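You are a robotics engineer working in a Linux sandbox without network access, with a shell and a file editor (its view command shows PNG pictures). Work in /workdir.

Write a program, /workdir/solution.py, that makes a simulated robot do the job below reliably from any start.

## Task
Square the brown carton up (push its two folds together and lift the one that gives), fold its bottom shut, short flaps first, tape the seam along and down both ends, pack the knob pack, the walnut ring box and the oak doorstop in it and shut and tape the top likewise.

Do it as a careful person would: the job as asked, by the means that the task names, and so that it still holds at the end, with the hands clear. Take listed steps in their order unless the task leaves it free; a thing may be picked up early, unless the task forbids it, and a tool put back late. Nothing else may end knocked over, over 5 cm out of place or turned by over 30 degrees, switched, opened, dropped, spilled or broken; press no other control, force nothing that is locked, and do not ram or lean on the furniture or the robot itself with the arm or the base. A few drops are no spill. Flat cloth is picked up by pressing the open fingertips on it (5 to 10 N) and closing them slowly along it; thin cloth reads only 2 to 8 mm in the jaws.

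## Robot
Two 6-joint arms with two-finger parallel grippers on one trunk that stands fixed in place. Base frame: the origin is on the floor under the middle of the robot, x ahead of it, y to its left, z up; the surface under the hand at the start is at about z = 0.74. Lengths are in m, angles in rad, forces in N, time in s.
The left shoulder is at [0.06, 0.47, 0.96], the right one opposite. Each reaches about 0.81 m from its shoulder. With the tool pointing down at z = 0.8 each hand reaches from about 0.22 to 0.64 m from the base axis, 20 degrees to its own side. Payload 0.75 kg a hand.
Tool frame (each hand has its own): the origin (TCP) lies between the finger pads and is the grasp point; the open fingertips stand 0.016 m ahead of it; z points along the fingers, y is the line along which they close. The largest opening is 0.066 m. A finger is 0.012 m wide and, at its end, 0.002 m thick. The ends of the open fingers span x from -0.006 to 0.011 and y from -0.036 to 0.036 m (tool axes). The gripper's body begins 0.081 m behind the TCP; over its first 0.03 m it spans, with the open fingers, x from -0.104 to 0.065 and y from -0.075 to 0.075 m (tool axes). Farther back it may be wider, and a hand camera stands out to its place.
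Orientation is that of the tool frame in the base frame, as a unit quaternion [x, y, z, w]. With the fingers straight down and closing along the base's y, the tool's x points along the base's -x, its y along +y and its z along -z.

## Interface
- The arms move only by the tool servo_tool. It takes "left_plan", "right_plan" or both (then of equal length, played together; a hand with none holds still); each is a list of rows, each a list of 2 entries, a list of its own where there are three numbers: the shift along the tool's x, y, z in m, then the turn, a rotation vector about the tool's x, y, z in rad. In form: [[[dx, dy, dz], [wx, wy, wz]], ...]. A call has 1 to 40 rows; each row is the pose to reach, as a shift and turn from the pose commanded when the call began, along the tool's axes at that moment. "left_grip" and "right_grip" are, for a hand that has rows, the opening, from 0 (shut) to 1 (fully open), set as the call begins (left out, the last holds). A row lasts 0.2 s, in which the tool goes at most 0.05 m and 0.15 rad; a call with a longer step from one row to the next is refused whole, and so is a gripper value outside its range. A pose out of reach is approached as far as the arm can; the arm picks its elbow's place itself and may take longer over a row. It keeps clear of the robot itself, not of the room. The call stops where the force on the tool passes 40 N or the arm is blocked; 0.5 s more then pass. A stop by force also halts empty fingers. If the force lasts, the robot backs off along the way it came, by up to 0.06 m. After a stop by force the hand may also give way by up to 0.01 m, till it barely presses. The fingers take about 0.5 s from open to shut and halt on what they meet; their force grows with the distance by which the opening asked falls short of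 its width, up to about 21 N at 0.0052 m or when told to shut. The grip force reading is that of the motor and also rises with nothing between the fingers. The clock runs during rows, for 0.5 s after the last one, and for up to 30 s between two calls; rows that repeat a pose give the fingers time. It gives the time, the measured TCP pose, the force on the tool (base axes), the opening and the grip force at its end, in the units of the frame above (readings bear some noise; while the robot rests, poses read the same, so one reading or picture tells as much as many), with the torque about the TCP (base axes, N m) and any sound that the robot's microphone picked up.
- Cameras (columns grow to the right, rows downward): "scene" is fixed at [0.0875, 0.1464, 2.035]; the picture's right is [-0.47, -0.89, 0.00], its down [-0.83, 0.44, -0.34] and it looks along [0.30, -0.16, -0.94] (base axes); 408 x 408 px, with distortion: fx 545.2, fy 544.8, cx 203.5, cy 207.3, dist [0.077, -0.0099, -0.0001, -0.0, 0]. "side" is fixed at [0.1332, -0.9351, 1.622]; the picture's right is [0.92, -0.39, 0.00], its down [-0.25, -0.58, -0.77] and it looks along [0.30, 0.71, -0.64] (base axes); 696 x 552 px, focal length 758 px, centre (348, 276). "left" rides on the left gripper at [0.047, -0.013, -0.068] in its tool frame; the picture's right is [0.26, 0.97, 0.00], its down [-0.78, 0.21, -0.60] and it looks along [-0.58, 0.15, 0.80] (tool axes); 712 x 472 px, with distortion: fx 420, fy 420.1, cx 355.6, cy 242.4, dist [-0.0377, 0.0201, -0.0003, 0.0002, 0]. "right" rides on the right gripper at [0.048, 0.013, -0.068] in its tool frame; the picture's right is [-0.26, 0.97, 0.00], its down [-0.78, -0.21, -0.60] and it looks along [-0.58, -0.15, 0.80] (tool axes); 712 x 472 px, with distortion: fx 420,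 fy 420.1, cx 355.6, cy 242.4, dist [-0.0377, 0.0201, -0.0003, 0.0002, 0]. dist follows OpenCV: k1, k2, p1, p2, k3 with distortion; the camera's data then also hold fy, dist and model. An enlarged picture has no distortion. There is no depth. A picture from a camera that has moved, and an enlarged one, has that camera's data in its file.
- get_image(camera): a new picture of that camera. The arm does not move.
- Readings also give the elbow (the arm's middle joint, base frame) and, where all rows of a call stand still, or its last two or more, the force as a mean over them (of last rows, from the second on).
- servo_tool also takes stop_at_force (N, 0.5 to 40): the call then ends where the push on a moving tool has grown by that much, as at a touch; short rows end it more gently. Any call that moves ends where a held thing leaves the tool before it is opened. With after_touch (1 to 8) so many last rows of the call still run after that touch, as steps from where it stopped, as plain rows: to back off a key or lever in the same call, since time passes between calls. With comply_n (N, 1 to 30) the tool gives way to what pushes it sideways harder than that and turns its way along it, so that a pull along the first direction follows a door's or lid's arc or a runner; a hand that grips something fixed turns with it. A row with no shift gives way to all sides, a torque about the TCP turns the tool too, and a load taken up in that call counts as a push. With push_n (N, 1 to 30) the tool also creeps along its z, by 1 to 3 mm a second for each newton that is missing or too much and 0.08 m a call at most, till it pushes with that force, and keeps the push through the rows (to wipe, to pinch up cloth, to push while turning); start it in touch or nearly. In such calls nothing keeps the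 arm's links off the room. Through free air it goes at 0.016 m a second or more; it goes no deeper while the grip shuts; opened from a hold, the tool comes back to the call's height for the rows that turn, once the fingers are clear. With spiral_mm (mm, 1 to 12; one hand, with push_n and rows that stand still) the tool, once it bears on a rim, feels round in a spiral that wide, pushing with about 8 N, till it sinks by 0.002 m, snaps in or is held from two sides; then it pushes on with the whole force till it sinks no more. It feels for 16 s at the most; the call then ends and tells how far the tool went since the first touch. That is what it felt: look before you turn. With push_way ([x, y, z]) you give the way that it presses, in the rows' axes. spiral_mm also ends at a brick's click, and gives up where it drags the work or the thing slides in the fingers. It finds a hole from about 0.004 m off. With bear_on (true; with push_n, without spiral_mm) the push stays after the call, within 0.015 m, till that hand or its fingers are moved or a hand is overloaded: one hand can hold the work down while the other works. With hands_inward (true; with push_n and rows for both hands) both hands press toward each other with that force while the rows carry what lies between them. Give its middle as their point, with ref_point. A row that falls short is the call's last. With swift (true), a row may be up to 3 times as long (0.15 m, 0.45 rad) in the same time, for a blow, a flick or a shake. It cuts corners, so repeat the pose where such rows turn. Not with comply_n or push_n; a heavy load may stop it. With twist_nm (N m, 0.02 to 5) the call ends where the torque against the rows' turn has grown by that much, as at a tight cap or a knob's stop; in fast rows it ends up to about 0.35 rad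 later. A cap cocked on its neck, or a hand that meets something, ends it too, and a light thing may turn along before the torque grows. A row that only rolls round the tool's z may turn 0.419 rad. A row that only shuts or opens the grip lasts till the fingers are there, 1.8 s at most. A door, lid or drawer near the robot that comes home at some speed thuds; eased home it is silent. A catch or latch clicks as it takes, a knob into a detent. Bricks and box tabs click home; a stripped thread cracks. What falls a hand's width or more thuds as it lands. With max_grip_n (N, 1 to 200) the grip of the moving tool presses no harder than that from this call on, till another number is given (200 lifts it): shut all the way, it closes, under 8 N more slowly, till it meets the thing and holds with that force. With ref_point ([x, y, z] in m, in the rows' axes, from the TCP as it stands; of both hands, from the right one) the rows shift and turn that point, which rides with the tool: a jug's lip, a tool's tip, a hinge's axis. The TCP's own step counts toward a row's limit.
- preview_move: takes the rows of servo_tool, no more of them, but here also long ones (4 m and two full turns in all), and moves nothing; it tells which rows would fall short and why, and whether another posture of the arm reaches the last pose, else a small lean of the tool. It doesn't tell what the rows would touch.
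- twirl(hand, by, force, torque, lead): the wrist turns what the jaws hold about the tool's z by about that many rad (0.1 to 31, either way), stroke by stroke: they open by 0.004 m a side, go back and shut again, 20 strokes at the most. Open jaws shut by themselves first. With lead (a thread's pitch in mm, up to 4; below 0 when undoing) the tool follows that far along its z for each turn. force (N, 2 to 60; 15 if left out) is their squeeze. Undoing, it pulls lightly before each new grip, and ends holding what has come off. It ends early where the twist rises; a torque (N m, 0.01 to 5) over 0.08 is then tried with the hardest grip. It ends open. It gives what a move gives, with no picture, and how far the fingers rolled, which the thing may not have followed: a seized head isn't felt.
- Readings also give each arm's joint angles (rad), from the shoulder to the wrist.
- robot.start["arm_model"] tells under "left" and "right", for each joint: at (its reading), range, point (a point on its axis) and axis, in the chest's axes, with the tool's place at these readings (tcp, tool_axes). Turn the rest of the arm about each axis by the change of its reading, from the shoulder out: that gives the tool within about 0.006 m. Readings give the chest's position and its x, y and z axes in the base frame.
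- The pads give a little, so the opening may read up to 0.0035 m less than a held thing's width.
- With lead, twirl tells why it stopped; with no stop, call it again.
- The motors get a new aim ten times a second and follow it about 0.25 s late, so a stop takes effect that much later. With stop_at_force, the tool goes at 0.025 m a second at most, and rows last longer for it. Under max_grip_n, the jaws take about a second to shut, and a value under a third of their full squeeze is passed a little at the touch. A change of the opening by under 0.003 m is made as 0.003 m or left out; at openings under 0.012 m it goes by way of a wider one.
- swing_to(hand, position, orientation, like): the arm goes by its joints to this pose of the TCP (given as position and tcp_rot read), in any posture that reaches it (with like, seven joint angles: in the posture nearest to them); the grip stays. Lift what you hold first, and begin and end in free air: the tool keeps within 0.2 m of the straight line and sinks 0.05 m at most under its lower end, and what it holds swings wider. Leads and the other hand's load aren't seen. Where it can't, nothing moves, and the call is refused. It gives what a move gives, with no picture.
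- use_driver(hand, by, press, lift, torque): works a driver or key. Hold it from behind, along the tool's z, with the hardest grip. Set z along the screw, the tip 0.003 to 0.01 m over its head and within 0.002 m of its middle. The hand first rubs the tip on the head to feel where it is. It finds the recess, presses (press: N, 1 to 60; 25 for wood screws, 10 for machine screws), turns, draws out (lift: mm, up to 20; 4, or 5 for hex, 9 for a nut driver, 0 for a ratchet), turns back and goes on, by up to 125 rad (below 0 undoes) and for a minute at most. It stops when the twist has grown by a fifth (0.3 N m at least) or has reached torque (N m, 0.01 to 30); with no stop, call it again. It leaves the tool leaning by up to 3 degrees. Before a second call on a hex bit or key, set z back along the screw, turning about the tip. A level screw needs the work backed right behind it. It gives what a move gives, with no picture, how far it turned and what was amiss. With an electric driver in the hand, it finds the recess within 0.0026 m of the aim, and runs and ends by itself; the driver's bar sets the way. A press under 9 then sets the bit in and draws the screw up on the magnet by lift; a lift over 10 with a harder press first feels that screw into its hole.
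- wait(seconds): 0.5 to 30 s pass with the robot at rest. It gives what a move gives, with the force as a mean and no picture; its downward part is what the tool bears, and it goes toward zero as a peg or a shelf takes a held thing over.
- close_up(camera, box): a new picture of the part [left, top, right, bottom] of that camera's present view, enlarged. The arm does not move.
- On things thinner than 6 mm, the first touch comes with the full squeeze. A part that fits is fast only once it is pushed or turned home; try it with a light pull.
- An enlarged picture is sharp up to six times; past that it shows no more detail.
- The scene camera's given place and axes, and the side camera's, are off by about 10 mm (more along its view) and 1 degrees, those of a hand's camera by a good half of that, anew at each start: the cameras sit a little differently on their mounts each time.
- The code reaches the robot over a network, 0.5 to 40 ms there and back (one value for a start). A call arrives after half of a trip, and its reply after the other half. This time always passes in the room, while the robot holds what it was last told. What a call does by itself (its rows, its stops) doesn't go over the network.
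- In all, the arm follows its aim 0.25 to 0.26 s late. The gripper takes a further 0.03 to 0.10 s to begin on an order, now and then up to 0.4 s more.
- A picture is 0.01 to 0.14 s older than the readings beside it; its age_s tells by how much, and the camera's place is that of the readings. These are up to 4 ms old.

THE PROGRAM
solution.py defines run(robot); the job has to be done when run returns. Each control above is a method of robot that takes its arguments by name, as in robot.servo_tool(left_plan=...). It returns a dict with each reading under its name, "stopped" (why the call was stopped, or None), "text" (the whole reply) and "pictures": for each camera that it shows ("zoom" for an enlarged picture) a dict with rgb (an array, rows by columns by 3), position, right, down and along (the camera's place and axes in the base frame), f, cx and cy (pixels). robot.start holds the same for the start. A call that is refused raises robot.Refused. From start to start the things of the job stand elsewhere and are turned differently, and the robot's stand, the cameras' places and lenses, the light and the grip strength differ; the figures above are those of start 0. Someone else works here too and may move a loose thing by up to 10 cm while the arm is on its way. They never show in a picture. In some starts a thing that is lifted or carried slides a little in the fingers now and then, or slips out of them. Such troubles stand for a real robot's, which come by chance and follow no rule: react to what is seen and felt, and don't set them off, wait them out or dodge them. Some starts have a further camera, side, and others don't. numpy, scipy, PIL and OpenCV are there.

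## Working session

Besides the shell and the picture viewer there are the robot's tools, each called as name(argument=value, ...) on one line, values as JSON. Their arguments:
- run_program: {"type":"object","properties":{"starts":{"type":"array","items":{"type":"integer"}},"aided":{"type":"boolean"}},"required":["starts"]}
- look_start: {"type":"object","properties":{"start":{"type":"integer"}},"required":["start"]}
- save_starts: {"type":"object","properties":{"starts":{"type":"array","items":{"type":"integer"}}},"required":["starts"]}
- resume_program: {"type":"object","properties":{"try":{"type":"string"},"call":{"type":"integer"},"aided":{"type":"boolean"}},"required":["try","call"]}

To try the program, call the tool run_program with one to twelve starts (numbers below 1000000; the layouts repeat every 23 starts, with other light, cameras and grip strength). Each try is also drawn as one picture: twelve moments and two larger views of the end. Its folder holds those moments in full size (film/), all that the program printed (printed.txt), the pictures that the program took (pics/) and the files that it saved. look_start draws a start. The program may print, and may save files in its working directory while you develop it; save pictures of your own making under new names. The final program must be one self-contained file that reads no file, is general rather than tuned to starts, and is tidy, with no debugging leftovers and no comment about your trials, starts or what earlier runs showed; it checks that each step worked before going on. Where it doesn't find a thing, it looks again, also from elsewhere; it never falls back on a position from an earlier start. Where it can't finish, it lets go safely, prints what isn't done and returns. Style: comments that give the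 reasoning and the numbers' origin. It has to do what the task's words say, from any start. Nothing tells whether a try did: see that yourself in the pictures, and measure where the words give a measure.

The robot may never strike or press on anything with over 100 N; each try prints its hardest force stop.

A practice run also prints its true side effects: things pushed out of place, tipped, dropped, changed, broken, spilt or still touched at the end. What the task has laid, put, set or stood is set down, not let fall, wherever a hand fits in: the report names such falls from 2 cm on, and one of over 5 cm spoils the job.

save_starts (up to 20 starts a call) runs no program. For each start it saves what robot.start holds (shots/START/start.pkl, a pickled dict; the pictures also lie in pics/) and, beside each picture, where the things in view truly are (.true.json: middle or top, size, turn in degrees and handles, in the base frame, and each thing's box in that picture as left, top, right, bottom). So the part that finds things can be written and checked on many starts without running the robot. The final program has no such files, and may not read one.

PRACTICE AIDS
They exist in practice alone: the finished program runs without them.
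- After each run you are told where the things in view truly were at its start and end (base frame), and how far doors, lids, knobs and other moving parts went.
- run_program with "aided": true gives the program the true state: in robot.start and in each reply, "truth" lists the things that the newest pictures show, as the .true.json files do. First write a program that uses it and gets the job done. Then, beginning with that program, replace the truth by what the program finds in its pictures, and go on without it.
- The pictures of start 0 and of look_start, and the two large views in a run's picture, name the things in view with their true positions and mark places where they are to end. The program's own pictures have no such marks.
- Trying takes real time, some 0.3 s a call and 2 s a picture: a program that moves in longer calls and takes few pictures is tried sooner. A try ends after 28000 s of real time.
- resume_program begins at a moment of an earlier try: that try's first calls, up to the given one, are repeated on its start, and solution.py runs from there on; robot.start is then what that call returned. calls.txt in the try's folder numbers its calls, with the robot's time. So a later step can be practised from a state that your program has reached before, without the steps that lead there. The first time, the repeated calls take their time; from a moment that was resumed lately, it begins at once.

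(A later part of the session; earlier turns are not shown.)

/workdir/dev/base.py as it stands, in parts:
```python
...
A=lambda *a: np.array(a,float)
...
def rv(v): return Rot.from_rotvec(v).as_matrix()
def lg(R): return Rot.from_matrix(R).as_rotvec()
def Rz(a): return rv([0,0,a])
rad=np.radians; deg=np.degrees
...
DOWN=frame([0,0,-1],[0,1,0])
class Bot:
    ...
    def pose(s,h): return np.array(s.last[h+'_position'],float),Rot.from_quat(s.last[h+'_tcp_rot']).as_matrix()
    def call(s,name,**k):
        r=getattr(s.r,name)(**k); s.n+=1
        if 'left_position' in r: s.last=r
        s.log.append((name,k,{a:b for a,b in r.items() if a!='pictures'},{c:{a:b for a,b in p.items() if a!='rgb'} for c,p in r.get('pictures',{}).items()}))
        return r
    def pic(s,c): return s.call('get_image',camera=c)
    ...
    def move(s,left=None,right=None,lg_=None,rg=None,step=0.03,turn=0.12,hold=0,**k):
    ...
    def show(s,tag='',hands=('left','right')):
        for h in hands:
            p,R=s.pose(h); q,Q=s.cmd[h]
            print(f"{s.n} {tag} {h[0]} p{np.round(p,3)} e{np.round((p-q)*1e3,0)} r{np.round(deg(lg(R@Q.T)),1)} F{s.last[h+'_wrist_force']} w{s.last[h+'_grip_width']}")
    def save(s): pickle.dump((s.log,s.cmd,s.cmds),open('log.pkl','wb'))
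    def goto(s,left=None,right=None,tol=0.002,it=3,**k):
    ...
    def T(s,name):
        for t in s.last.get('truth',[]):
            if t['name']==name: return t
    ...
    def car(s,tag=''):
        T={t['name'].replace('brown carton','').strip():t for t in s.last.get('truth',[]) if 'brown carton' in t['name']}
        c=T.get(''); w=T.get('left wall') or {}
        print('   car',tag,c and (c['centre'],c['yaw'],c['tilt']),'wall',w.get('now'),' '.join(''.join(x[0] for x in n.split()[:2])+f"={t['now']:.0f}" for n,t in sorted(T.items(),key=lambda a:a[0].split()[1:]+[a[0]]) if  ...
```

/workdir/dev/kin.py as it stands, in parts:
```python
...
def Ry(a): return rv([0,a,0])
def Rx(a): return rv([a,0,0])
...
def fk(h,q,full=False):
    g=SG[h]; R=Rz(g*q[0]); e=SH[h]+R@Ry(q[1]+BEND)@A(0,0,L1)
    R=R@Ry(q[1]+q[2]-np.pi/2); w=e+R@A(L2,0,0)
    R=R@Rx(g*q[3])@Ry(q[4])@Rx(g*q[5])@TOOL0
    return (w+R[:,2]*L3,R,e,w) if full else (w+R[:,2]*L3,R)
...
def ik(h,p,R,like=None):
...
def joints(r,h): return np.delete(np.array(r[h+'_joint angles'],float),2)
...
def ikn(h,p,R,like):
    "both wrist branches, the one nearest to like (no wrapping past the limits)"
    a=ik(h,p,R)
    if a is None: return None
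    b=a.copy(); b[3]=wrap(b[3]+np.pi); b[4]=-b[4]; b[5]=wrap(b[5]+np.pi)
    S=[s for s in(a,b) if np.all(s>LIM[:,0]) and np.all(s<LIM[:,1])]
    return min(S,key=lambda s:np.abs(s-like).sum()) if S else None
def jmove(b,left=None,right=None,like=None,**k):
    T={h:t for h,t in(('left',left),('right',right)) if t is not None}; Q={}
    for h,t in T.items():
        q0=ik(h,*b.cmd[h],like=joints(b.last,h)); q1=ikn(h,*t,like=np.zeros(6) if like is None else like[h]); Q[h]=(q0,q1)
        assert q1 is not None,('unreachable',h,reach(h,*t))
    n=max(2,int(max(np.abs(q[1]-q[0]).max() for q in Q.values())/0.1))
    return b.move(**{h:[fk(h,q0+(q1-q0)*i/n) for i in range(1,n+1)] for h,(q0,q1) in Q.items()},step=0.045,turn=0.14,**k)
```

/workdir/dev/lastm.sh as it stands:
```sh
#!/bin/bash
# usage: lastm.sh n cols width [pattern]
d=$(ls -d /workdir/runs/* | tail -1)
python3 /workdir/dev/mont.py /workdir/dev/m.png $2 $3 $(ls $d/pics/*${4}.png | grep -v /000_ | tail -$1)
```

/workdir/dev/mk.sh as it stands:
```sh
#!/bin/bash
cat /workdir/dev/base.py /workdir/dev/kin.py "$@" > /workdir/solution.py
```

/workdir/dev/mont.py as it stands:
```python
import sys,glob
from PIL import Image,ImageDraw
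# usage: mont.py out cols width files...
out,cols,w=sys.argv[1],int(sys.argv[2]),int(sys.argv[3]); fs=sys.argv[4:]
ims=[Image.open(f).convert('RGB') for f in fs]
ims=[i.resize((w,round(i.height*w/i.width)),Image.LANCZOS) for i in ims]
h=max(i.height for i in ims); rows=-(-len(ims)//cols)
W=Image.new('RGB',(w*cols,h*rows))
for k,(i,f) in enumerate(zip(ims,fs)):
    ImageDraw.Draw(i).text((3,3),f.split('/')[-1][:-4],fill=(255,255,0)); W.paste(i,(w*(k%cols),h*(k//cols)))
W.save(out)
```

resume_program(try="025_start13", call=44, aided=true)

```text
start 13: the program ran to its end; ended at 70 s after 11 calls; force stops 0; side effects: parcel right is still touched; parcel left is still touched; picture: runs/029_start13/film.png
truly, at the start (base frame, m): brown carton middle [0.39, -0.09, 0.742], turned -90.0 degrees; knob pack middle [0.55, 0.005, 0.756], turned 97.0 degrees; brown carton inside top [0.348, -0.09, 0.808], turned -90.0 degrees; walnut ring box middle [0.393, 0.183, 0.759], turned 20.0 degrees; oak doorstop middle [0.466, 0.117, 0.757], turned 88.0 degrees; brown carton front bottom flap middle [0.309, -0.09, 0.742], turned to 0.0 degrees (shut 90.0, open 0.0); brown carton left bottom flap middle [0.313, -0.06, 0.748], turned to 0.0 degrees (shut 90.0, open 0.0); brown carton back bottom flap middle [0.309, -0.22, 0.75], turned to 0.0 degrees (shut 90.0, open 0.0); brown carton left wall middle [0.39, -0.06, 0.748], turned to 2.0 degrees (shut 90.0, open 0.0); brown carton back wall middle [0.39, -0.22, 0.75], turned to 178.0 degrees (shut 90.0, open 0.0); brown carton left top flap middle [0.467, -0.06, 0.748], turned to 0.0 degrees (shut 90.0, open 0.0); brown carton front top flap middle [0.471, -0.09, 0.742], turned to 0.0 degrees (shut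 90.0, open 0.0); brown carton back top flap middle [0.471, -0.22, 0.75], turned to 0.0 degrees (shut 90.0, open 0.0); red tape gun middle [0.434, -0.461, 0.769], turned 10.0 degrees; carton leaflet middle [0.719, -0.155, 0.873], turned -90.0 degrees
truly, at the end (base frame, m): brown carton middle [0.382, -0.075, 0.772], turned -91.0 degrees; knob pack middle [0.55, 0.005, 0.756], turned 97.0 degrees; walnut ring box middle [0.393, 0.183, 0.759], turned 20.0 degrees; oak doorstop middle [0.466, 0.117, 0.757], turned 88.0 degrees; brown carton right wall middle [0.38, -0.177, 0.869], turned to 62.2 degrees (shut 90.0, open 0.0); brown carton left wall middle [0.384, 0.007, 0.808], turned to 62.2 degrees (shut 90.0, open 0.0); brown carton right top flap middle [0.457, -0.178, 0.869], turned to -0.0 degrees (shut 90.0, open 0.0); brown carton right bottom flap middle [0.302, -0.175, 0.869], turned to -0.0 degrees (shut 90.0, open 0.0); brown carton left top flap middle [0.461, 0.005, 0.808], turned to 0.0 degrees (shut 90.0, open 0.0); brown carton back wall middle [0.382, -0.094, 0.904], turned to 117.8 degrees (shut 90.0, open 0.0); brown carton left bottom flap middle [0.307, 0.009, 0.808], turned to 0.0 degrees (shut 90.0, open 0.0); brown carton back top flap middle [0.463, -0.096, 0.904], turned to 0.0 degrees (shut 90.0, open 0.0); brown carton back bottom flap middle [0.3, -0.092, 0.904], turned to 0.0 degrees (shut 90.0, open 0.0); brown carton front top flap middle [0.463, -0.077, 0.772], turned to 0.1 degrees (shut 90.0, open 0.0); brown carton front bottom flap middle [0.301, -0.074, 0.772], turned to 0.0 degrees (shut 90.0, open 0.0); red tape gun middle [0.434, -0.461, 0.769], turned 10.0 degrees
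truly, parts that move: brown carton front bottom flap turns from 90 (shut) to 0 (open) degrees: 0 at the start, 0 to 0 on the way, 0 at the end; brown carton left bottom flap turns from 90 (shut) to 0 (open) degrees: 0 at the start, 0 to 0 on the way, 0 at the end; brown carton back bottom flap turns from 90 (shut) to 0 (open) degrees: 0 at the start, 0 to 0 on the way, 0 at the end; brown carton left wall turns from 90 (shut) to 0 (open) degrees: 2 at the start, 2 to 84.9 on the way, 62.2 at the end; brown carton back wall turns from 90 (shut) to 0 (open) degrees: 178 at the start, 95.1 to 178 on the way, 117.8 at the end; brown carton left top flap turns from 90 (shut) to 0 (open) degrees: 0 at the start, 0 to 0 on the way, 0 at the end; brown carton front top flap turns from 90 (shut) to 0 (open) degrees: 0 at the start, 0 to 0.1 on the way, 0.1 at the end; brown carton back top flap turns from 90 (shut) to 0 (open) degrees: 0 at the start, 0 to 0 on the way, 0 at the end
47 pre l p[0.385 0.05  0.846] e[-3. -2.  2.] r[ 0.1 -0.3 -0.2] F[-3.0, 1.5, 2.4] w0.0
47 pre r p[ 0.384 -0.23   0.846] e[-3.  4.  3.] r[ 0.9 -0.   0.3] F[-4.5, 0.0, 2.9] w0.0
   car  ([0.385, -0.082, 0.742], -89.0, 0) wall 84.9 bb=0 fb=0 lb=0 rb=-0 bt=0 lt=0 rt=-0
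   car [ 0.033  0.846 -0.214  0.846] ([0.385, -0.082, 0.742], -89.0, 0) wall 84.9 bb=0 fb=0 lb=0 rb=-0 bt=0 lt=0 rt=-0
   car [ 0.029  0.846 -0.21   0.846] ([0.385, -0.082, 0.742], -89.0, 0) wall 84.9 bb=0 fb=0 lb=0 rb=-0 bt=0 lt=0 rt=-0
   car [ 0.025  0.846 -0.206  0.846] ([0.385, -0.082, 0.742], -89.0, 0) wall 84.9 bb=0 fb=0 lb=0 rb=-0 bt=0 lt=0 rt=-0
   car [ 0.024  0.844 -0.205  0.845] ([0.383, -0.082, 0.742], -90.0, 0) wall 84.8 bb=0 fb=0 lb=0 rb=-0 bt=0 lt=0 rt=-0
   car [ 0.022  0.845 -0.204  0.844] ([0.381, -0.083, 0.747], -92.0, 3) wall 81.5 bb=0 fb=0 lb=0 rb=-0 bt=0 lt=0 rt=-0
   car [ 0.015  0.845 -0.196  0.845] ([0.381, -0.079, 0.769], -92.0, 17) wall 63.8 bb=0 fb=0 lb=0 rb=-0 bt=0 lt=0 rt=-0
53 sq l p[0.392 0.015 0.845] e[4. 4. 2.] r[ 0.1 -0.3  0.6] F[-3.3, 4.5, 2.5] w0.0
53 sq r p[ 0.388 -0.196  0.845] e[ 0. -2.  3.] r[ 0.6  0.1 -0.2] F[-3.1, -3.0, 2.0] w0.0
   car [ 0.014  0.876 -0.195  0.879] ([0.382, -0.076, 0.773], -91.0, 19) wall 62.2 bb=0 fb=0 lb=0 rb=-0 bt=0 lt=0 rt=-0
   car  ([0.382, -0.076, 0.772], -91.0, 19) wall 62.2 bb=0 fb=0 lb=0 rb=-0 bt=0 lt=0 rt=-0
55 up l p[0.393 0.014 0.876] e[ 5.  2. -7.] r[0.3 0.3 0.7] F[2.2, -0.4, -2.0] w0.0
55 up r p[ 0.39  -0.195  0.879] e[ 3. -1. -3.] r[ 0.6  0.6 -0.3] F[1.8, 0.2, -3.2] w0.0
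```

```bash
cd /workdir; cat > dev/e18.py <<'EOF'
START=13
def run(robot):
    b=Bot(robot)
    b.pic('side')
    b.move(left=(A(0.3,0.3,1.05),None))
    R=rv([rad(-20),0,0])@Rz(rad(90))@DOWN
    for dy,dz,sg in ((0.0,-0.008,1),(0.0,-0.003,-1),(-0.07,-0.008,1),(-0.07,-0.001,-1)):
        c=b.T('brown carton')['centre']
        tip=A(c[0],c[1]+dy,0.752)
        P=lambda d:(tip+A(*d)-R[:,2]*0.016,R)
        jmove(b,right=P((0,0,0.06)),rg=0)
        b.goto(right=P((0,0,0.02)),it=1); off=b.cmd['right'][0]-P((0,0,0.02))[0]
        b.move(right=P(off+A(0,0,dz)),step=0.006,hold=1); b.show(f'{dy} {dz}',['right']); print(b.T('brown carton')['centre'])
        b.move(right=P(off+A(0,0.03*sg,dz)),step=0.006,hold=1); b.show('drag',['right']); print(b.T('brown carton')['centre'])
        b.move(right=(b.pose('right')[0]+A(0,0,0.05),None))
    b.save()
EOF
dev/mk.sh dev/e18.py
```

```text
(no output)
```

run_program(starts=[13], aided=true)

```text
start 13: the program ran to its end; ended at 35 s after 26 calls; force stops 0; side effects: none; picture: runs/030_start13/film.png
truly, at the start (base frame, m): brown carton middle [0.39, -0.09, 0.742], turned -90.0 degrees; knob pack middle [0.55, 0.005, 0.756], turned 97.0 degrees; brown carton inside top [0.348, -0.09, 0.808], turned -90.0 degrees; walnut ring box middle [0.393, 0.183, 0.759], turned 20.0 degrees; oak doorstop middle [0.466, 0.117, 0.757], turned 88.0 degrees; brown carton front bottom flap middle [0.309, -0.09, 0.742], turned to 0.0 degrees (shut 90.0, open 0.0); brown carton left bottom flap middle [0.313, -0.06, 0.748], turned to 0.0 degrees (shut 90.0, open 0.0); brown carton back bottom flap middle [0.309, -0.22, 0.75], turned to 0.0 degrees (shut 90.0, open 0.0); brown carton left wall middle [0.39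, -0.06, 0.748], turned to 2.0 degrees (shut 90.0, open 0.0); brown carton back wall middle [0.39, -0.22, 0.75], turned to 178.0 degrees (shut 90.0, open 0.0); brown carton left top flap middle [0.467, -0.06, 0.748], turned to 0.0 degrees (shut 90.0, open 0.0); brown carton front top flap middle [0.471, -0.09, 0.742], turned to 0.0 degrees (shut 90.0, open 0.0); brown carton back top flap middle [0.471, -0.22, 0.75], turned to 0.0 degrees (shut 90.0, open 0.0); red tape gun middle [0.434, -0.461, 0.769], turned 10.0 degrees; carton leaflet middle [0.719, -0.155, 0.873], turned -90.0 degrees
truly, at the end (base frame, m): brown carton middle [0.401, -0.096, 0.742], turned -90.0 degrees; knob pack middle [0.55, 0.005, 0.756], turned 97.0 degrees; brown carton inside top [0.358, -0.096, 0.808], turned -90.0 degrees; walnut ring box middle [0.393, 0.183, 0.759], turned 20.0 degrees; oak doorstop middle [0.466, 0.117, 0.757], turned 88.0 degrees; brown carton back wall middle [0.401, -0.226, 0.75], turned to 178.0 degrees (shut 90.0, open 0.0); brown carton left wall middle [0.4, -0.066, 0.748], turned to 2.0 degrees (shut 90.0, open 0.0); brown carton back top flap middle [0.483, -0.225, 0.75], turned to 0.0 degrees (shut 90.0, open 0.0); brown carton back bottom flap middle [0.32, -0.226, 0.75], turned to 0.0 degrees (shut 90.0, open 0.0); brown carton front top flap middle [0.482, -0.096, 0.742], turned to 0.1 degrees (shut 90.0, open 0.0); brown carton front bottom flap middle [0.319, -0.096, 0.742], turned to 0.1 degrees (shut 90.0, open 0.0); brown carton left top flap middle [0.478, -0.065, 0.748], turned to 0.0 degrees (shut 90.0, open 0.0); brown carton left bottom flap middle [0.323, -0.066, 0.748], turned to 0.0 degrees (shut 90.0, open 0.0); red tape gun middle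 [0.434, -0.461, 0.769], turned 10.0 degrees; carton leaflet middle [0.719, -0.155, 0.873], turned -90.0 degrees
truly, parts that move: brown carton front bottom flap turns from 90 (shut) to 0 (open) degrees: 0 at the start, 0 to 0.1 on the way, 0.1 at the end; brown carton left bottom flap turns from 90 (shut) to 0 (open) degrees: 0 at the start, 0 to 0 on the way, 0 at the end; brown carton back bottom flap turns from 90 (shut) to 0 (open) degrees: 0 at the start, 0 to 0 on the way, 0 at the end; brown carton left wall turns from 90 (shut) to 0 (open) degrees: 2 at the start, 2 to 2 on the way, 2 at the end; brown carton back wall turns from 90 (shut) to 0 (open) degrees: 178 at the start, 178 to 178 on the way, 178 at the end; brown carton left top flap turns from 90 (shut) to 0 (open) degrees: 0 at the start, 0 to 0 on the way, 0 at the end; brown carton front top flap turns from 90 (shut) to 0 (open) degrees: 0 at the start, 0 to 0.1 on the way, 0.1 at the end; brown carton back top flap turns from 90 (shut) to 0 (open) degrees: 0 at the start, 0 to 0 on the way, 0 at the end
6 0.0 -0.008 r p[ 0.39  -0.084  0.767] e[ 5.  3. 14.] r[ 0.4 -0.4 -0.1] F[-1.2, -1.3, 12.8] w0.0
[0.39, -0.09, 0.742]
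7 drag r p[ 0.399 -0.063  0.768] e[13. -7. 15.] r[ 0.  -0.8 -1. ] F[-5.4, -11.3, 12.7] w0.0
[0.399, -0.07, 0.742]
12 0.0 -0.003 r p[ 0.398 -0.063  0.768] e[ 1.  6. 10.] r[ 0.3 -0.3  0.3] F[2.6, 5.2, 9.9] w0.0
[0.398, -0.069, 0.742]
13 drag r p[ 0.394 -0.083  0.768] e[-3. 16. 10.] r[ 1.5 -0.7  1.1] F[4.4, 10.1, 7.8] w0.0
[0.394, -0.088, 0.742]
18 -0.07 -0.008 r p[ 0.394 -0.154  0.768] e[ 1.  6. 15.] r[ 0.4 -0.5  0.3] F[-3.1, -0.4, 18.0] w0.0
[0.394, -0.09, 0.742]
19 drag r p[ 0.405 -0.137  0.768] e[12. -7. 15.] r[-0.1 -0.8 -0.6] F[-5.3, -10.1, 16.7] w0.0
[0.406, -0.074, 0.742]
24 -0.07 -0.001 r p[ 0.405 -0.138  0.768] e[1. 6. 9.] r[ 0.6 -0.5  0.2] F[1.1, 2.9, 9.2] w0.0
[0.404, -0.074, 0.742]
25 drag r p[ 0.403 -0.157  0.768] e[-1. 17.  9.] r[ 1.8 -1.1  1. ] F[3.2, 7.4, 7.7] w0.0
[0.401, -0.093, 0.742]
```

```bash
cd /workdir; cat > dev/fitk.py <<'EOF'
import glob,pickle
exec(open('/workdir/dev/base.py').read()); exec(open('/workdir/dev/kin.py').read())
def jac(h,q):
    p,R=fk(h,q); J=np.zeros((6,6))
    for i in range(6):
        d=q.copy(); d[i]+=1e-6; a,B=fk(h,d); J[:3,i]=(a-p)/1e-6; J[3:,i]=lg(B@R.T)/1e-6
    return J
D=[]
for d in sorted(glob.glob('/workdir/runs/0[12]*_start13')+glob.glob('/workdir/runs/030*')):
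    if '024' in d: continue
    try: L,c,cm=pickle.load(open(d+'/log.pkl','rb'))
    except Exception: continue
    last=max(cm); idx=[i for i,l in enumerate(L) if l[0]=='servo_tool']; n0=last-idx[-1]
    for i in idx:
        r=L[i][2]
        if r['stopped'] or n0+i not in cm: continue
        for h in('left','right'):
            q=joints(r,h); qc=ik(h,*cm[n0+i][h],like=q)
            if qc is None or abs(q[4])<0.3: continue
            W=np.r_[r[h+'_wrist_force'],r[h+'_torque']]
            D.append((h=='left',q,q-qc,jac(h,q).T@W))
q=np.array([d[1] for d in D]); dq=np.array([d[2] for d in D]); t=np.array([d[3] for d in D]); print(len(D))
for i in range(6):
    ok=np.abs(dq[:,i])<0.2
    X=np.c_[t[ok,i],np.ones(ok.sum())]; s=np.linalg.lstsq(X,dq[ok,i],rcond=None)[0]
    print(i,'K',round(1/s[0],1),'off',s[1].round(4),'res',np.std(dq[ok,i]-X@s).round(4),'std',dq[ok,i].std().round(4),'tq range',t[:,i].min().round(2),t[:,i].max().round(2), 'free', np.percentile(np.abs(t[:,i]),30).round(2))
EOF
python3 dev/fitk.py
```

```text
394
0 K 81.4 off -0.004 res 0.0104 std 0.0235 tq range -8.89 2.39 free 0.18
1 K 229.6 off 0.0012 res 0.0078 std 0.0107 tq range -7.5 2.02 free 0.24
2 K 220.2 off -0.0022 res 0.0063 std 0.009 tq range -5.04 5.36 free 0.56
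3 K 94.6 off 0.0034 res 0.0078 std 0.0098 tq range -3.41 1.78 free 0.12
4 K 156.0 off 0.0025 res 0.0067 std 0.0092 tq range -2.41 4.17 free 0.28
5 K 26.2 off -0.0036 res 0.0074 std 0.0079 tq range -0.36 0.42 free 0.02
```

```bash
cd /workdir; sed -i "s#runs/0\[12\]\*_start13')+glob.glob('/workdir/runs/030\*')#runs/019*')+glob.glob('/workdir/runs/02*')+glob.glob('/workdir/runs/030*')#" dev/fitk.py; cat >> dev/fitk.py <<'EOF'
import matplotlib
EOF
python3 - <<'EOF'
s=open('/workdir/dev/fitk.py').read().replace('import matplotlib','')
exec(s)
left=np.array([d[0] for d in D])
img=np.full((500,1500,3),255,np.uint8)
for i in range(6):
    ox,oy=(i%3)*500+250,(i//3)*250+125; sx=230/np.abs(t[:,i]).max(); sy=115/np.abs(dq[:,i]).max()
    cv2.line(img,(ox-240,oy),(ox+240,oy),(200,200,200)); cv2.line(img,(ox,oy-120),(ox,oy+120),(200,200,200))
    for a,b_,l in zip(t[:,i],dq[:,i],left): cv2.circle(img,(int(ox+a*sx),int(oy-b_*sy)),2,(255,0,0) if l else (0,0,255),-1)
    cv2.putText(img,f'j{i} t{np.abs(t[:,i]).max():.1f} dq{np.abs(dq[:,i]).max():.3f}',(ox-240,oy-105),0,0.5,(0,0,0))
cv2.imwrite('/workdir/dev/m.png',img)
EOF
```

```text
260
0 K 76.4 off -0.002 res 0.0067 std 0.0203 tq range -6.21 2.39 free 0.18
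1 K 225.3 off 0.002 res 0.0081 std 0.0114 tq range -7.5 2.02 free 0.25
2 K 219.1 off -0.003 res 0.007 std 0.0091 tq range -5.04 3.16 free 0.48
3 K 94.8 off 0.0035 res 0.0073 std 0.0087 tq range -1.79 1.78 free 0.1
4 K 149.9 off 0.0022 res 0.0075 std 0.0102 tq range -2.41 3.41 free 0.24
5 K 29.1 off -0.0019 res 0.0074 std 0.0077 tq range -0.36 0.42 free 0.02
```

View /workdir/dev/m.png

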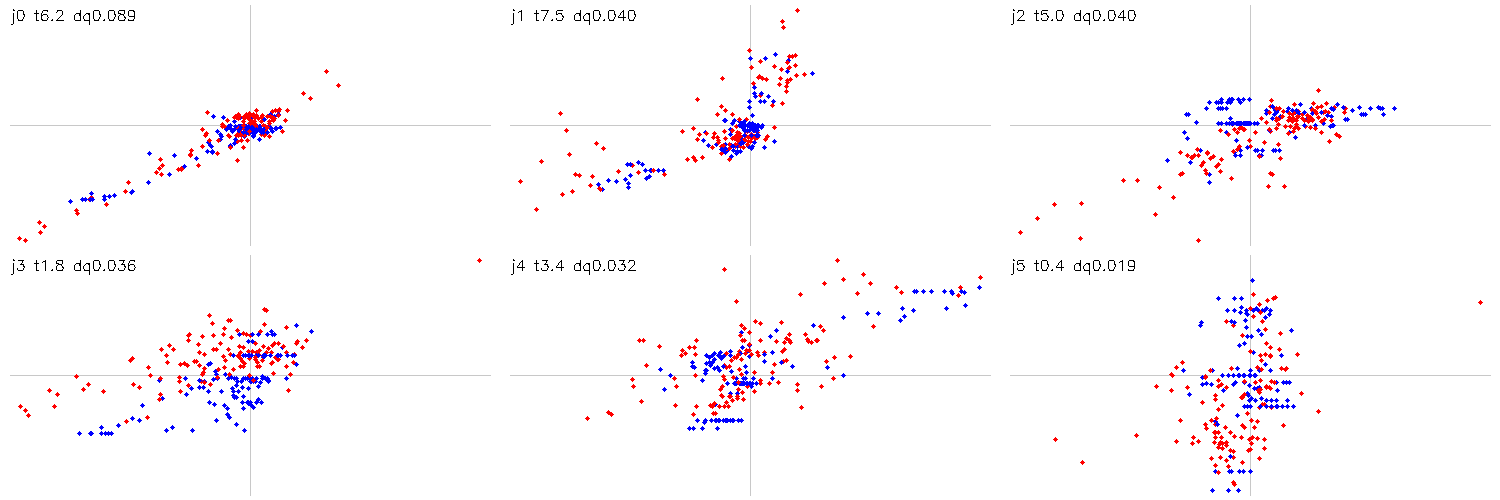

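```bash
cd /workdir
cat >> dev/kin.py <<'EOF'
KJ=A(72,225,220,95,140,30)
def jac(h,q):
    p,R=fk(h,q); J=np.zeros((6,6))
    for i in range(6):
        d=q.copy(); d[i]+=1e-6; a,B=fk(h,d); J[:3,i]=(a-p)/1e-6; J[3:,i]=lg(B@R.T)/1e-6
    return J
def push(h,p,R,F):
    q=ik(h,p,R); J=jac(h,q); d=J@(J[:3].T@np.asarray(F,float)/KJ)
    return p+d[:3],rv(d[3:])@R
EOF
cat > dev/e20.py <<'EOF'
START=13
def run(robot):
    b=Bot(robot,('023_start13',38))
    b.pic('side')
    C=A(0.385,-0.089,0.808); E=A(0.345,-0.06,0.853)
    def hands(C,phi,back=0,sp=0):
        out={}
        for h,s in(('left',1),('right',-1)):
            Q=Ry(phi); S=Rz(-s*sp); R=Q@S@Ry(rad(-62))@DOWN
            out[h]=(C+Q@(A(-0.048,s*0.096,0)+S@A(-0.038-back,0,0.004)),R)
        return out
    b.move(right=(b.cmd['right'][0]+A(0,-0.04,0.08),None))
    jmove(b,**hands(C+A(0,0,0.17),0,0.03),lg_=0.6,rg=0.6); print(joints(b.last,'left'),joints(b.last,'right'))
    b.move(**hands(C+A(0,0,0.07),0,0.06))
    b.goto(**hands(C+A(0,0,0.02),0,0.05),it=1); b.show('pre'); b.car()
    off={h:b.cmd[h][0]-hands(C+A(0,0,0.02),0,0.05)[h][0] for h in b.cmd}
    def mv(L,**k): return b.move(**{h:[(w[h][0]+off[h],w[h][1]) for w in L] for h in b.cmd},**k)
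    mv([hands(C,0)],step=0.015,hold=1); b.show('in'); b.car()
    mv([hands(C,0)],lg_=0,rg=0,hold=3); b.show('shut'); b.car(); b.pic('side')
    L=[]
    for p in range(0,91,5):
        f=p/90; c=C+(E-C)*f; c[2]=0.74+0.113*np.sin(rad(p))+0.068*np.cos(rad(p))+0.025
        L.append(hands(c,rad(p),0,rad(15)*f))
    mv(L,hold=1); b.show('turned'); b.car(); b.pic('side')
    mv([hands(E,rad(90),0,rad(15))],step=0.006,hold=1); b.show('down'); b.car()
    mv([hands(E,rad(90),0,0.05)],step=0.006,hold=1)
    mv([hands(E,rad(90),0,0.05)],lg_=0.5,rg=0.5,hold=2)
    b.move(**{h:(b.cmd[h][0]+A(0,s*0.0,0.05),Ry(rad(-28))@b.cmd[h][1]) for h,s in(('left',1),('right',-1))}); b.car()
    b.pic('side')
    b.save()
EOF
dev/mk.sh dev/e20.py
```

```text
(no output)
```

resume_program(try="023_start13", call=38, aided=true)

```text
start 13: the program ran to its end; ended at 70 s after 16 calls; force stops 0; side effects: none; picture: runs/031_start13/film.png
truly, at the start (base frame, m): brown carton middle [0.39, -0.09, 0.742], turned -90.0 degrees; knob pack middle [0.55, 0.005, 0.756], turned 97.0 degrees; brown carton inside top [0.348, -0.09, 0.808], turned -90.0 degrees; walnut ring box middle [0.393, 0.183, 0.759], turned 20.0 degrees; oak doorstop middle [0.466, 0.117, 0.757], turned 88.0 degrees; brown carton front bottom flap middle [0.309, -0.09, 0.742], turned to 0.0 degrees (shut 90.0, open 0.0); brown carton left bottom flap middle [0.313, -0.06, 0.748], turned to 0.0 degrees (shut 90.0, open 0.0); brown carton back bottom flap middle [0.309, -0.22, 0.75], turned to 0.0 degrees (shut 90.0, open 0.0); brown carton left wall middle [0.39, -0.06, 0.748], turned to 2.0 degrees (shut 90.0, open 0.0); brown carton back wall middle [0.39, -0.22, 0.75], turned to 178.0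 degrees (shut 90.0, open 0.0); brown carton left top flap middle [0.467, -0.06, 0.748], turned to 0.0 degrees (shut 90.0, open 0.0); brown carton front top flap middle [0.471, -0.09, 0.742], turned to 0.0 degrees (shut 90.0, open 0.0); brown carton back top flap middle [0.471, -0.22, 0.75], turned to 0.0 degrees (shut 90.0, open 0.0); red tape gun middle [0.434, -0.461, 0.769], turned 10.0 degrees; carton leaflet middle [0.719, -0.155, 0.873], turned -90.0 degrees
truly, at the end (base frame, m): knob pack middle [0.55, 0.005, 0.756], turned 97.0 degrees; walnut ring box middle [0.393, 0.183, 0.759], turned 20.0 degrees; oak doorstop middle [0.466, 0.117, 0.757], turned 88.0 degrees; brown carton back bottom flap middle [0.327, -0.113, 0.874], turned to -1.0 degrees (shut 90.0, open 0.0); brown carton back wall middle [0.408, -0.108, 0.874], turned to 99.1 degrees (shut 90.0, open 0.0); brown carton left bottom flap middle [0.324, -0.005, 0.808], turned to -0.0 degrees (shut 90.0, open 0.0); brown carton right bottom flap middle [0.336, -0.199, 0.807], turned to -0.4 degrees (shut 90.0, open 0.0); brown carton left wall middle [0.401, -0.001, 0.808], turned to 80.9 degrees (shut 90.0, open 0.0); brown carton back top flap middle [0.489, -0.103, 0.874], turned to 0.0 degrees (shut 90.0, open 0.0); brown carton right wall middle [0.413, -0.194, 0.808], turned to 80.9 degrees (shut 90.0, open 0.0); brown carton right top flap middle [0.49, -0.19, 0.807], turned to -0.0 degrees (shut 90.0, open 0.0); brown carton left top flap middle [0.479, 0.004, 0.808], turned to 0.0 degrees (shut 90.0, open 0.0); brown carton front bottom flap middle [0.325, -0.092, 0.742], turned to 0.0 degrees (shut 90.0, open 0.0); red tape gun middle [0.434, -0.461, 0.769], turned 10.0 degrees; carton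 leaflet middle [0.719, -0.155, 0.873], turned -90.0 degrees
truly, parts that move: brown carton front bottom flap turns from 90 (shut) to 0 (open) degrees: 0 at the start, 0 to 0 on the way, 0 at the end; brown carton left bottom flap turns from 90 (shut) to 0 (open) degrees: 0 at the start, 0 to 0 on the way, -0 at the end; brown carton back bottom flap turns from 90 (shut) to 0 (open) degrees: 0 at the start, -1 to 0 on the way, -1 at the end; brown carton left wall turns from 90 (shut) to 0 (open) degrees: 2 at the start, 2 to 84.9 on the way, 80.9 at the end; brown carton back wall turns from 90 (shut) to 0 (open) degrees: 178 at the start, 95.1 to 178 on the way, 99.1 at the end; brown carton left top flap turns from 90 (shut) to 0 (open) degrees: 0 at the start, 0 to 0 on the way, 0 at the end; brown carton front top flap turns from 90 (shut) to 0 (open) degrees: 0 at the start, 0 to 0.6 on the way, 0.6 at the end; brown carton back top flap turns from 90 (shut) to 0 (open) degrees: 0 at the start, 0 to 0 on the way, 0 at the end
d)
  REACH right row 2 (row 2: the arm would meet the robot's body; short by 0.019 m and 0.0 rad)
  REACH left  row 1 (row 1: the arm would meet the robot's body; short by 0.02 m and 0.0 rad)
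  REACH right row 1 (row 1: the arm would meet the robot's body; short by 0.024 m and 0.017 rad)
44 pre l p[0.246 0.005 0.852] e[0. 0. 0.] r[0. 0. 0.] F[0.3, -0.3, 1.0] w0.0399
44 pre r p[ 0.247 -0.181  0.855] e[0. 0. 0.] r[0. 0. 0.] F[-0.1, 1.3, 2.3] w0.0399
   car  ([0.385, -0.082, 0.742], -89.0, 0) wall 84.9 bb=0 fb=0 lb=0 rb=-0 bt=0 ft=0 lt=0 rt=-0
  REACH left  row 1 (row 1: the arm would meet the robot's body; short by 0.011 m and 0.0 rad)
  REACH right row 1 (row 1: the arm would meet the robot's body; short by 0.012 m and 0.0 rad)
45 in l p[0.247 0.005 0.85 ] e[0. 0. 0.] r[0. 0. 0.] F[-0.5, 2.1, 3.4] w0.0399
45 in r p[ 0.247 -0.181  0.854] e[0. 0. 0.] r[0. 0. 0.] F[-0.7, -0.1, 1.4] w0.0399
   car  ([0.385, -0.082, 0.742], -89.0, 0) wall 84.9 bb=0 fb=0 lb=0 rb=-0 bt=0 ft=0 lt=0 rt=-0
  REACH left  row 1 (row 1: the arm would meet the robot's body; short by 0.026 m and 0.0 rad)
  REACH right row 1 (row 1: the arm would meet the robot's body; short by 0.027 m and 0.0 rad)
46 shut l p[0.248 0.005 0.851] e[0. 0. 0.] r[0. 0. 0.] F[-1.8, 4.9, 5.8] w0.0
46 shut r p[ 0.247 -0.181  0.854] e[0. 0. 0.] r[0. 0. 0.] F[-1.1, -0.1, 1.6] w0.0
   car  ([0.385, -0.082, 0.742], -89.0, 0) wall 84.9 bb=0 fb=0 lb=0 rb=-0 bt=0 ft=0 lt=0 rt=-0
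  REACH right row 13 (row 13: joint 4 at its end (1 is at the shoulder); short by 0.004 m and 0.07 rad)
48 turned l p[0.313 0.032 0.984] e[-33. -12.   2.] r[  6.2 -34.8   1.8] F[-3.0, 5.0, -1.4] w0.0
48 turned r p[ 0.307 -0.173  0.984] e[0. 0. 0.] r[0. 0. 0.] F[-2.8, -3.3, -1.1] w0.0
   car  ([0.407, -0.087, 0.742], -87.0, 0) wall 80.9 bb=-1 fb=0 lb=-0 rb=-0 bt=0 ft=1 lt=0 rt=-0
  REACH right row 1 (row 1: joint 4 at its end (1 is at the shoulder); short by 0.004 m and 0.087 rad)
50 down l p[0.314 0.031 0.983] e[-33. -13.  25.] r[  6.  -34.4   1.6] F[-2.2, 3.7, -1.2] w0.0
50 down r p[ 0.308 -0.171  0.983] e[0. 0. 0.] r[0. 0. 0.] F[-2.3, -3.3, -1.6] w0.0
   car  ([0.407, -0.087, 0.742], -87.0, 0) wall 80.9 bb=-1 fb=0 lb=-0 rb=-0 bt=0 ft=1 lt=0 rt=-0
  REACH right row 1 (row 1: joint 4 at its end (1 is at the shoulder); short by 0.004 m and 0.07 rad)
  REACH right row 1 (row 1: joint 4 at its end (1 is at the shoulder); short by 0.005 m and 0.087 rad)
   car  ([0.407, -0.087, 0.742], -87.0, 0) wall 80.9 bb=-1 fb=0 lb=-0 rb=-0 bt=0 ft=1 lt=0 rt=-0
```

```bash
cd /workdir; dev/lastm.sh 3 3 520
```

```text
(no output)
```

View /workdir/dev/m.png

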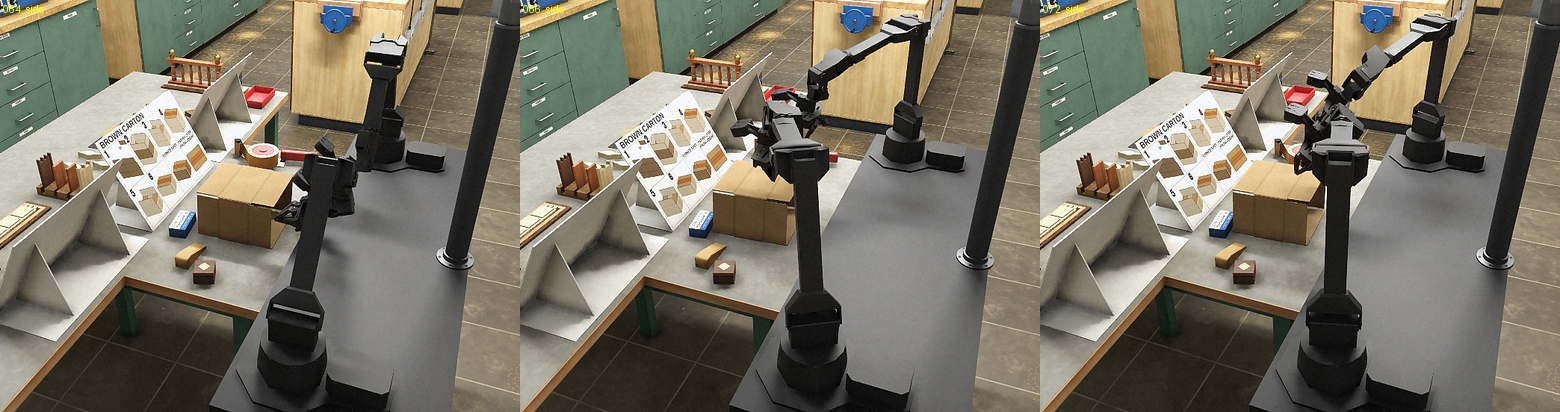

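```bash
cd /workdir; python3 - <<'EOF'
s=open('/workdir/dev/e20.py').read()
s=s.replace("""    b.move(right=(b.cmd['right'][0]+A(0,-0.04,0.08),None))
""","""    b.move(right=(b.cmd['right'][0]+A(0,-0.04,0.08),None))
    jmove(b,right=(A(0.25,-0.1,0.95),DOWN),rg=1); b.move(right=[(A(0.25,-0.1,0.875),None),(A(0.345,-0.1,0.875),None),(A(0.32,-0.1,0.96),None)],step=0.015); b.car()
    c=b.T('brown carton'); C=A(c['centre'][0],c['centre'][1]-0.007,0.808)
    UP={h:A(0,0,0,0,1.5,0) for h in b.cmd}
""").replace("lg_=0.6,rg=0.6)","lg_=0.6,rg=0.6,like=UP)")
open('/workdir/dev/e20.py','w').write(s)
s=open('/workdir/dev/kin.py').read()
s=s.replace("return min(S,key=lambda s:np.abs(s-like).sum()) if S else None","return min(S,key=lambda s:(s[4]*like[4]<0,np.abs(s-like).sum())) if S else None")
open('/workdir/dev/kin.py','w').write(s)
EOF
dev/mk.sh dev/e20.py
```

```text
(no output)
```

resume_program(try="023_start13", call=38, aided=true)

```text
start 13: the program ran to its end; ended at 86 s after 18 calls; force stops 0; side effects: none; picture: runs/032_start13/film.png
truly, at the start (base frame, m): brown carton middle [0.39, -0.09, 0.742], turned -90.0 degrees; knob pack middle [0.55, 0.005, 0.756], turned 97.0 degrees; brown carton inside top [0.348, -0.09, 0.808], turned -90.0 degrees; walnut ring box middle [0.393, 0.183, 0.759], turned 20.0 degrees; oak doorstop middle [0.466, 0.117, 0.757], turned 88.0 degrees; brown carton front bottom flap middle [0.309, -0.09, 0.742], turned to 0.0 degrees (shut 90.0, open 0.0); brown carton left bottom flap middle [0.313, -0.06, 0.748], turned to 0.0 degrees (shut 90.0, open 0.0); brown carton back bottom flap middle [0.309, -0.22, 0.75], turned to 0.0 degrees (shut 90.0, open 0.0); brown carton left wall middle [0.39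, -0.06, 0.748], turned to 2.0 degrees (shut 90.0, open 0.0); brown carton back wall middle [0.39, -0.22, 0.75], turned to 178.0 degrees (shut 90.0, open 0.0); brown carton left top flap middle [0.467, -0.06, 0.748], turned to 0.0 degrees (shut 90.0, open 0.0); brown carton front top flap middle [0.471, -0.09, 0.742], turned to 0.0 degrees (shut 90.0, open 0.0); brown carton back top flap middle [0.471, -0.22, 0.75], turned to 0.0 degrees (shut 90.0, open 0.0); red tape gun middle [0.434, -0.461, 0.769], turned 10.0 degrees; carton leaflet middle [0.719, -0.155, 0.873], turned -90.0 degrees
truly, at the end (base frame, m): brown carton middle [0.279, -0.053, 0.854], turned -90.0 degrees; knob pack middle [0.598, 0.008, 0.756], turned 90.0 degrees; brown carton inside top [0.346, -0.053, 0.896], turned -90.0 degrees; walnut ring box middle [0.393, 0.183, 0.759], turned 20.0 degrees; oak doorstop middle [0.466, 0.117, 0.757], turned 88.0 degrees; brown carton left bottom flap middle [0.347, 0.044, 0.931], turned to -3.1 degrees (shut 90.0, open 0.0); brown carton right bottom flap middle [0.346, -0.152, 0.931], turned to -1.4 degrees (shut 90.0, open 0.0); brown carton back bottom flap middle [0.412, -0.057, 0.935], turned to 0.9 degrees (shut 90.0, open 0.0); brown carton front bottom flap middle [0.279, -0.053, 0.935], turned to 0.2 degrees (shut 90.0, open 0.0); brown carton left wall middle [0.347, 0.042, 0.854], turned to 88.1 degrees (shut 90.0, open 0.0); brown carton right wall middle [0.346, -0.152, 0.854], turned to 88.1 degrees (shut 90.0, open 0.0); brown carton back wall middle [0.413, -0.057, 0.854], turned to 91.9 degrees (shut 90.0, open 0.0); brown carton left top flap middle [0.347, 0.042, 0.777], turned to 0.0 degrees (shut 90.0, open 0.0); brown carton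 right top flap middle [0.346, -0.152, 0.777], turned to -0.0 degrees (shut 90.0, open 0.0); brown carton back top flap middle [0.413, -0.057, 0.773], turned to -0.5 degrees (shut 90.0, open 0.0); brown carton front top flap middle [0.28, -0.053, 0.773], turned to 1.2 degrees (shut 90.0, open 0.0)
truly, parts that move: brown carton front bottom flap turns from 90 (shut) to 0 (open) degrees: 0 at the start, 0 to 0.2 on the way, 0.2 at the end; brown carton left bottom flap turns from 90 (shut) to 0 (open) degrees: 0 at the start, -15.3 to 0 on the way, -3.1 at the end; brown carton back bottom flap turns from 90 (shut) to 0 (open) degrees: 0 at the start, 0 to 0.9 on the way, 0.9 at the end; brown carton left wall turns from 90 (shut) to 0 (open) degrees: 2 at the start, 2 to 89 on the way, 88.1 at the end; brown carton back wall turns from 90 (shut) to 0 (open) degrees: 178 at the start, 91 to 178 on the way, 91.9 at the end; brown carton left top flap turns from 90 (shut) to 0 (open) degrees: 0 at the start, 0 to 0 on the way, 0 at the end; brown carton front top flap turns from 90 (shut) to 0 (open) degrees: 0 at the start, 0 to 1.2 on the way, 1.2 at the end; brown carton back top flap turns from 90 (shut) to 0 (open) degrees: 0 at the start, -0.5 to 0 on the way, -0.5 at the end
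   car  ([0.46, -0.079, 0.742], -89.0, 0) wall 83.0 bb=1 fb=0 lb=0 rb=-0 bt=0 ft=1 lt=0 rt=-0
[ 1.337  0.496  1.484 -1.18   1.19   1.834] [ 1.21   0.042  2.18  -1.342  1.016  2.061]
46 pre l p[0.324 0.01  0.832] e[-1.  0.  2.] r[ 0.6 -0.5 -0.3] F[-1.5, 5.1, 3.2] w0.0399
46 pre r p[ 0.324 -0.182  0.832] e[1. 0. 5.] r[-0.  -0.7 -0. ] F[-2.3, -3.0, 2.6] w0.0399
   car  ([0.46, -0.079, 0.742], -89.0, 0) wall 83.0 bb=1 fb=0 lb=0 rb=-0 bt=0 ft=1 lt=0 rt=-0
47 in l p[0.375 0.011 0.812] e[0. 1. 2.] r[-0.1 -0.1  0.2] F[-2.0, 4.9, 1.6] w0.0399
47 in r p[ 0.373 -0.181  0.812] e[0. 1. 4.] r[-0.1 -0.3  0.1] F[-2.8, -1.6, 2.5] w0.0399
   car  ([0.46, -0.079, 0.742], -89.0, 0) wall 83.0 bb=1 fb=0 lb=0 rb=-0 bt=0 ft=1 lt=0 rt=-0
48 shut l p[0.376 0.009 0.812] e[ 1. -0.  2.] r[ 0.  -0.1  0.2] F[-2.2, 6.2, 2.7] w0.0023
48 shut r p[ 0.374 -0.18   0.812] e[1. 2. 4.] r[ 0.1 -0.2  0.5] F[-1.3, -1.1, 2.4] w0.0023
   car  ([0.459, -0.084, 0.742], -90.0, 0) wall 88.5 bb=1 fb=0 lb=-0 rb=-0 bt=0 ft=1 lt=0 rt=-0
50 turned l p[0.346 0.044 0.96 ] e[-4. -1. -0.] r[0.5 0.  0.2] F[-7.1, 5.0, -2.4] w0.0023
50 turned r p[ 0.346 -0.165  0.959] e[-3.  1.  1.] r[-0.1 -0.1  0.2] F[-4.4, -2.2, -1.4] w0.0023
   car  ([0.274, -0.056, 0.879], -89.0, 91) wall 88.2 bb=1 fb=0 lb=-15 rb=-11 bt=0 ft=1 lt=0 rt=-0
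52 down l p[0.351 0.044 0.94 ] e[ 1. -1.  4.] r[-0.1 -0.5  0.3] F[1.5, -1.0, 1.6] w0.0027
52 down r p[ 0.35  -0.165  0.939] e[2. 1. 5.] r[ 0.3 -0.6 -0.1] F[1.0, -0.4, 3.6] w0.0023
   car  ([0.28, -0.055, 0.858], -89.0, 90) wall 87.9 bb=1 fb=0 lb=-15 rb=-11 bt=0 ft=1 lt=0 rt=-0
   car  ([0.279, -0.053, 0.854], -90.0, 90) wall 88.1 bb=1 fb=0 lb=-3 rb=-1 bt=-0 ft=1 lt=0 rt=-0
```

```bash
cd /workdir; dev/lastm.sh 3 3 520
```

```text
(no output)
```

View /workdir/dev/m.png

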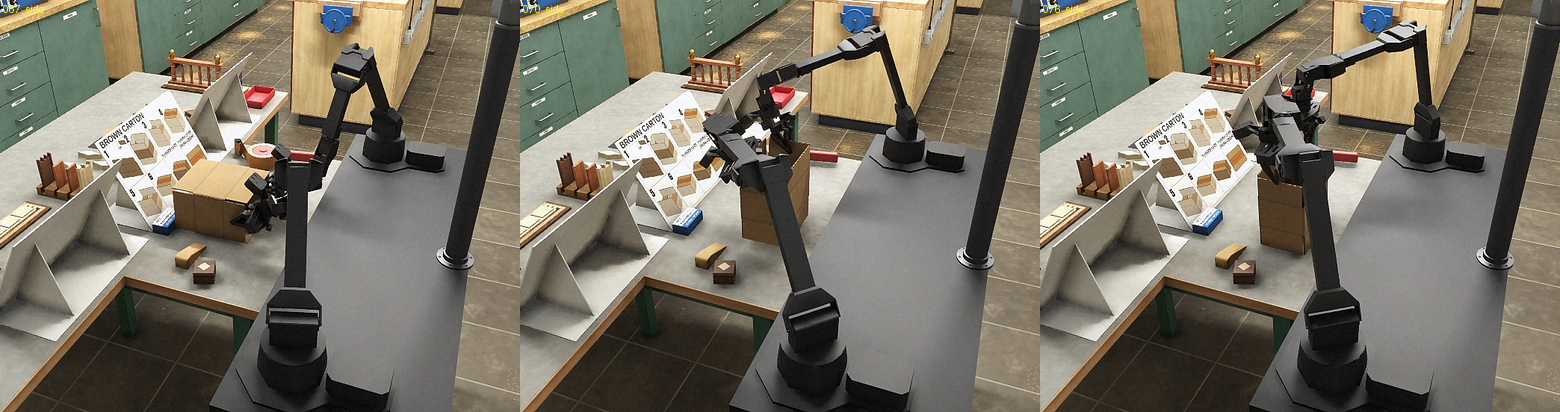

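```bash
cd /workdir
tail -2 runs/032_start13/calls.txt; cat > dev/e21.py <<'EOF'
START=13
def run(robot):
    b=Bot(robot,('032_start13',56))
    b.pic('side')
    C=A(0.346,-0.055,0.902); UP={h:A(0,0,0,0,1.5,0) for h in b.cmd}
    def hands(u,z,lean=25):
        out={}
        for h,s in(('left',1),('right',-1)):
            R=Rx(-s*rad(lean))@DOWN
            out[h]=(C+A(0,s*(0.097-u),z)-R[:,2]*0.016,R)
        return out
    b.move(**hands(-0.025,0.09),lg_=0,rg=0)
    b.goto(**hands(-0.02,0.045),it=1); b.car()
    off={h:b.cmd[h][0]-hands(-0.02,0.045)[h][0] for h in b.cmd}
    def mv(L,**k): return b.move(**{h:[(w[h][0]+off[h],w[h][1]) for w in L] for h in b.cmd},**k)
    mv([hands(0.015,0.045)],step=0.008,hold=1); b.car('a')
    mv([hands(0.033,0.033),hands(0.038,0.004)],step=0.008,hold=1); b.car('b'); b.show()
    mv([hands(0.038,0.06)],step=0.012,hold=1); b.car('rel')
    for z in (-0.015,-0.03,-0.04):
        mv([hands(0.034,z)],step=0.008,hold=1); b.car(z); b.show()
    b.pic('side')
    mv([hands(0.038,0.06)],step=0.012,hold=1); b.car('rel')
    b.call('wait',seconds=20); b.car('20s')
    b.save()
EOF
dev/mk.sh dev/e21.py
```

```text
55 85.6 s servo_tool
56 85.6 s get_image
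```

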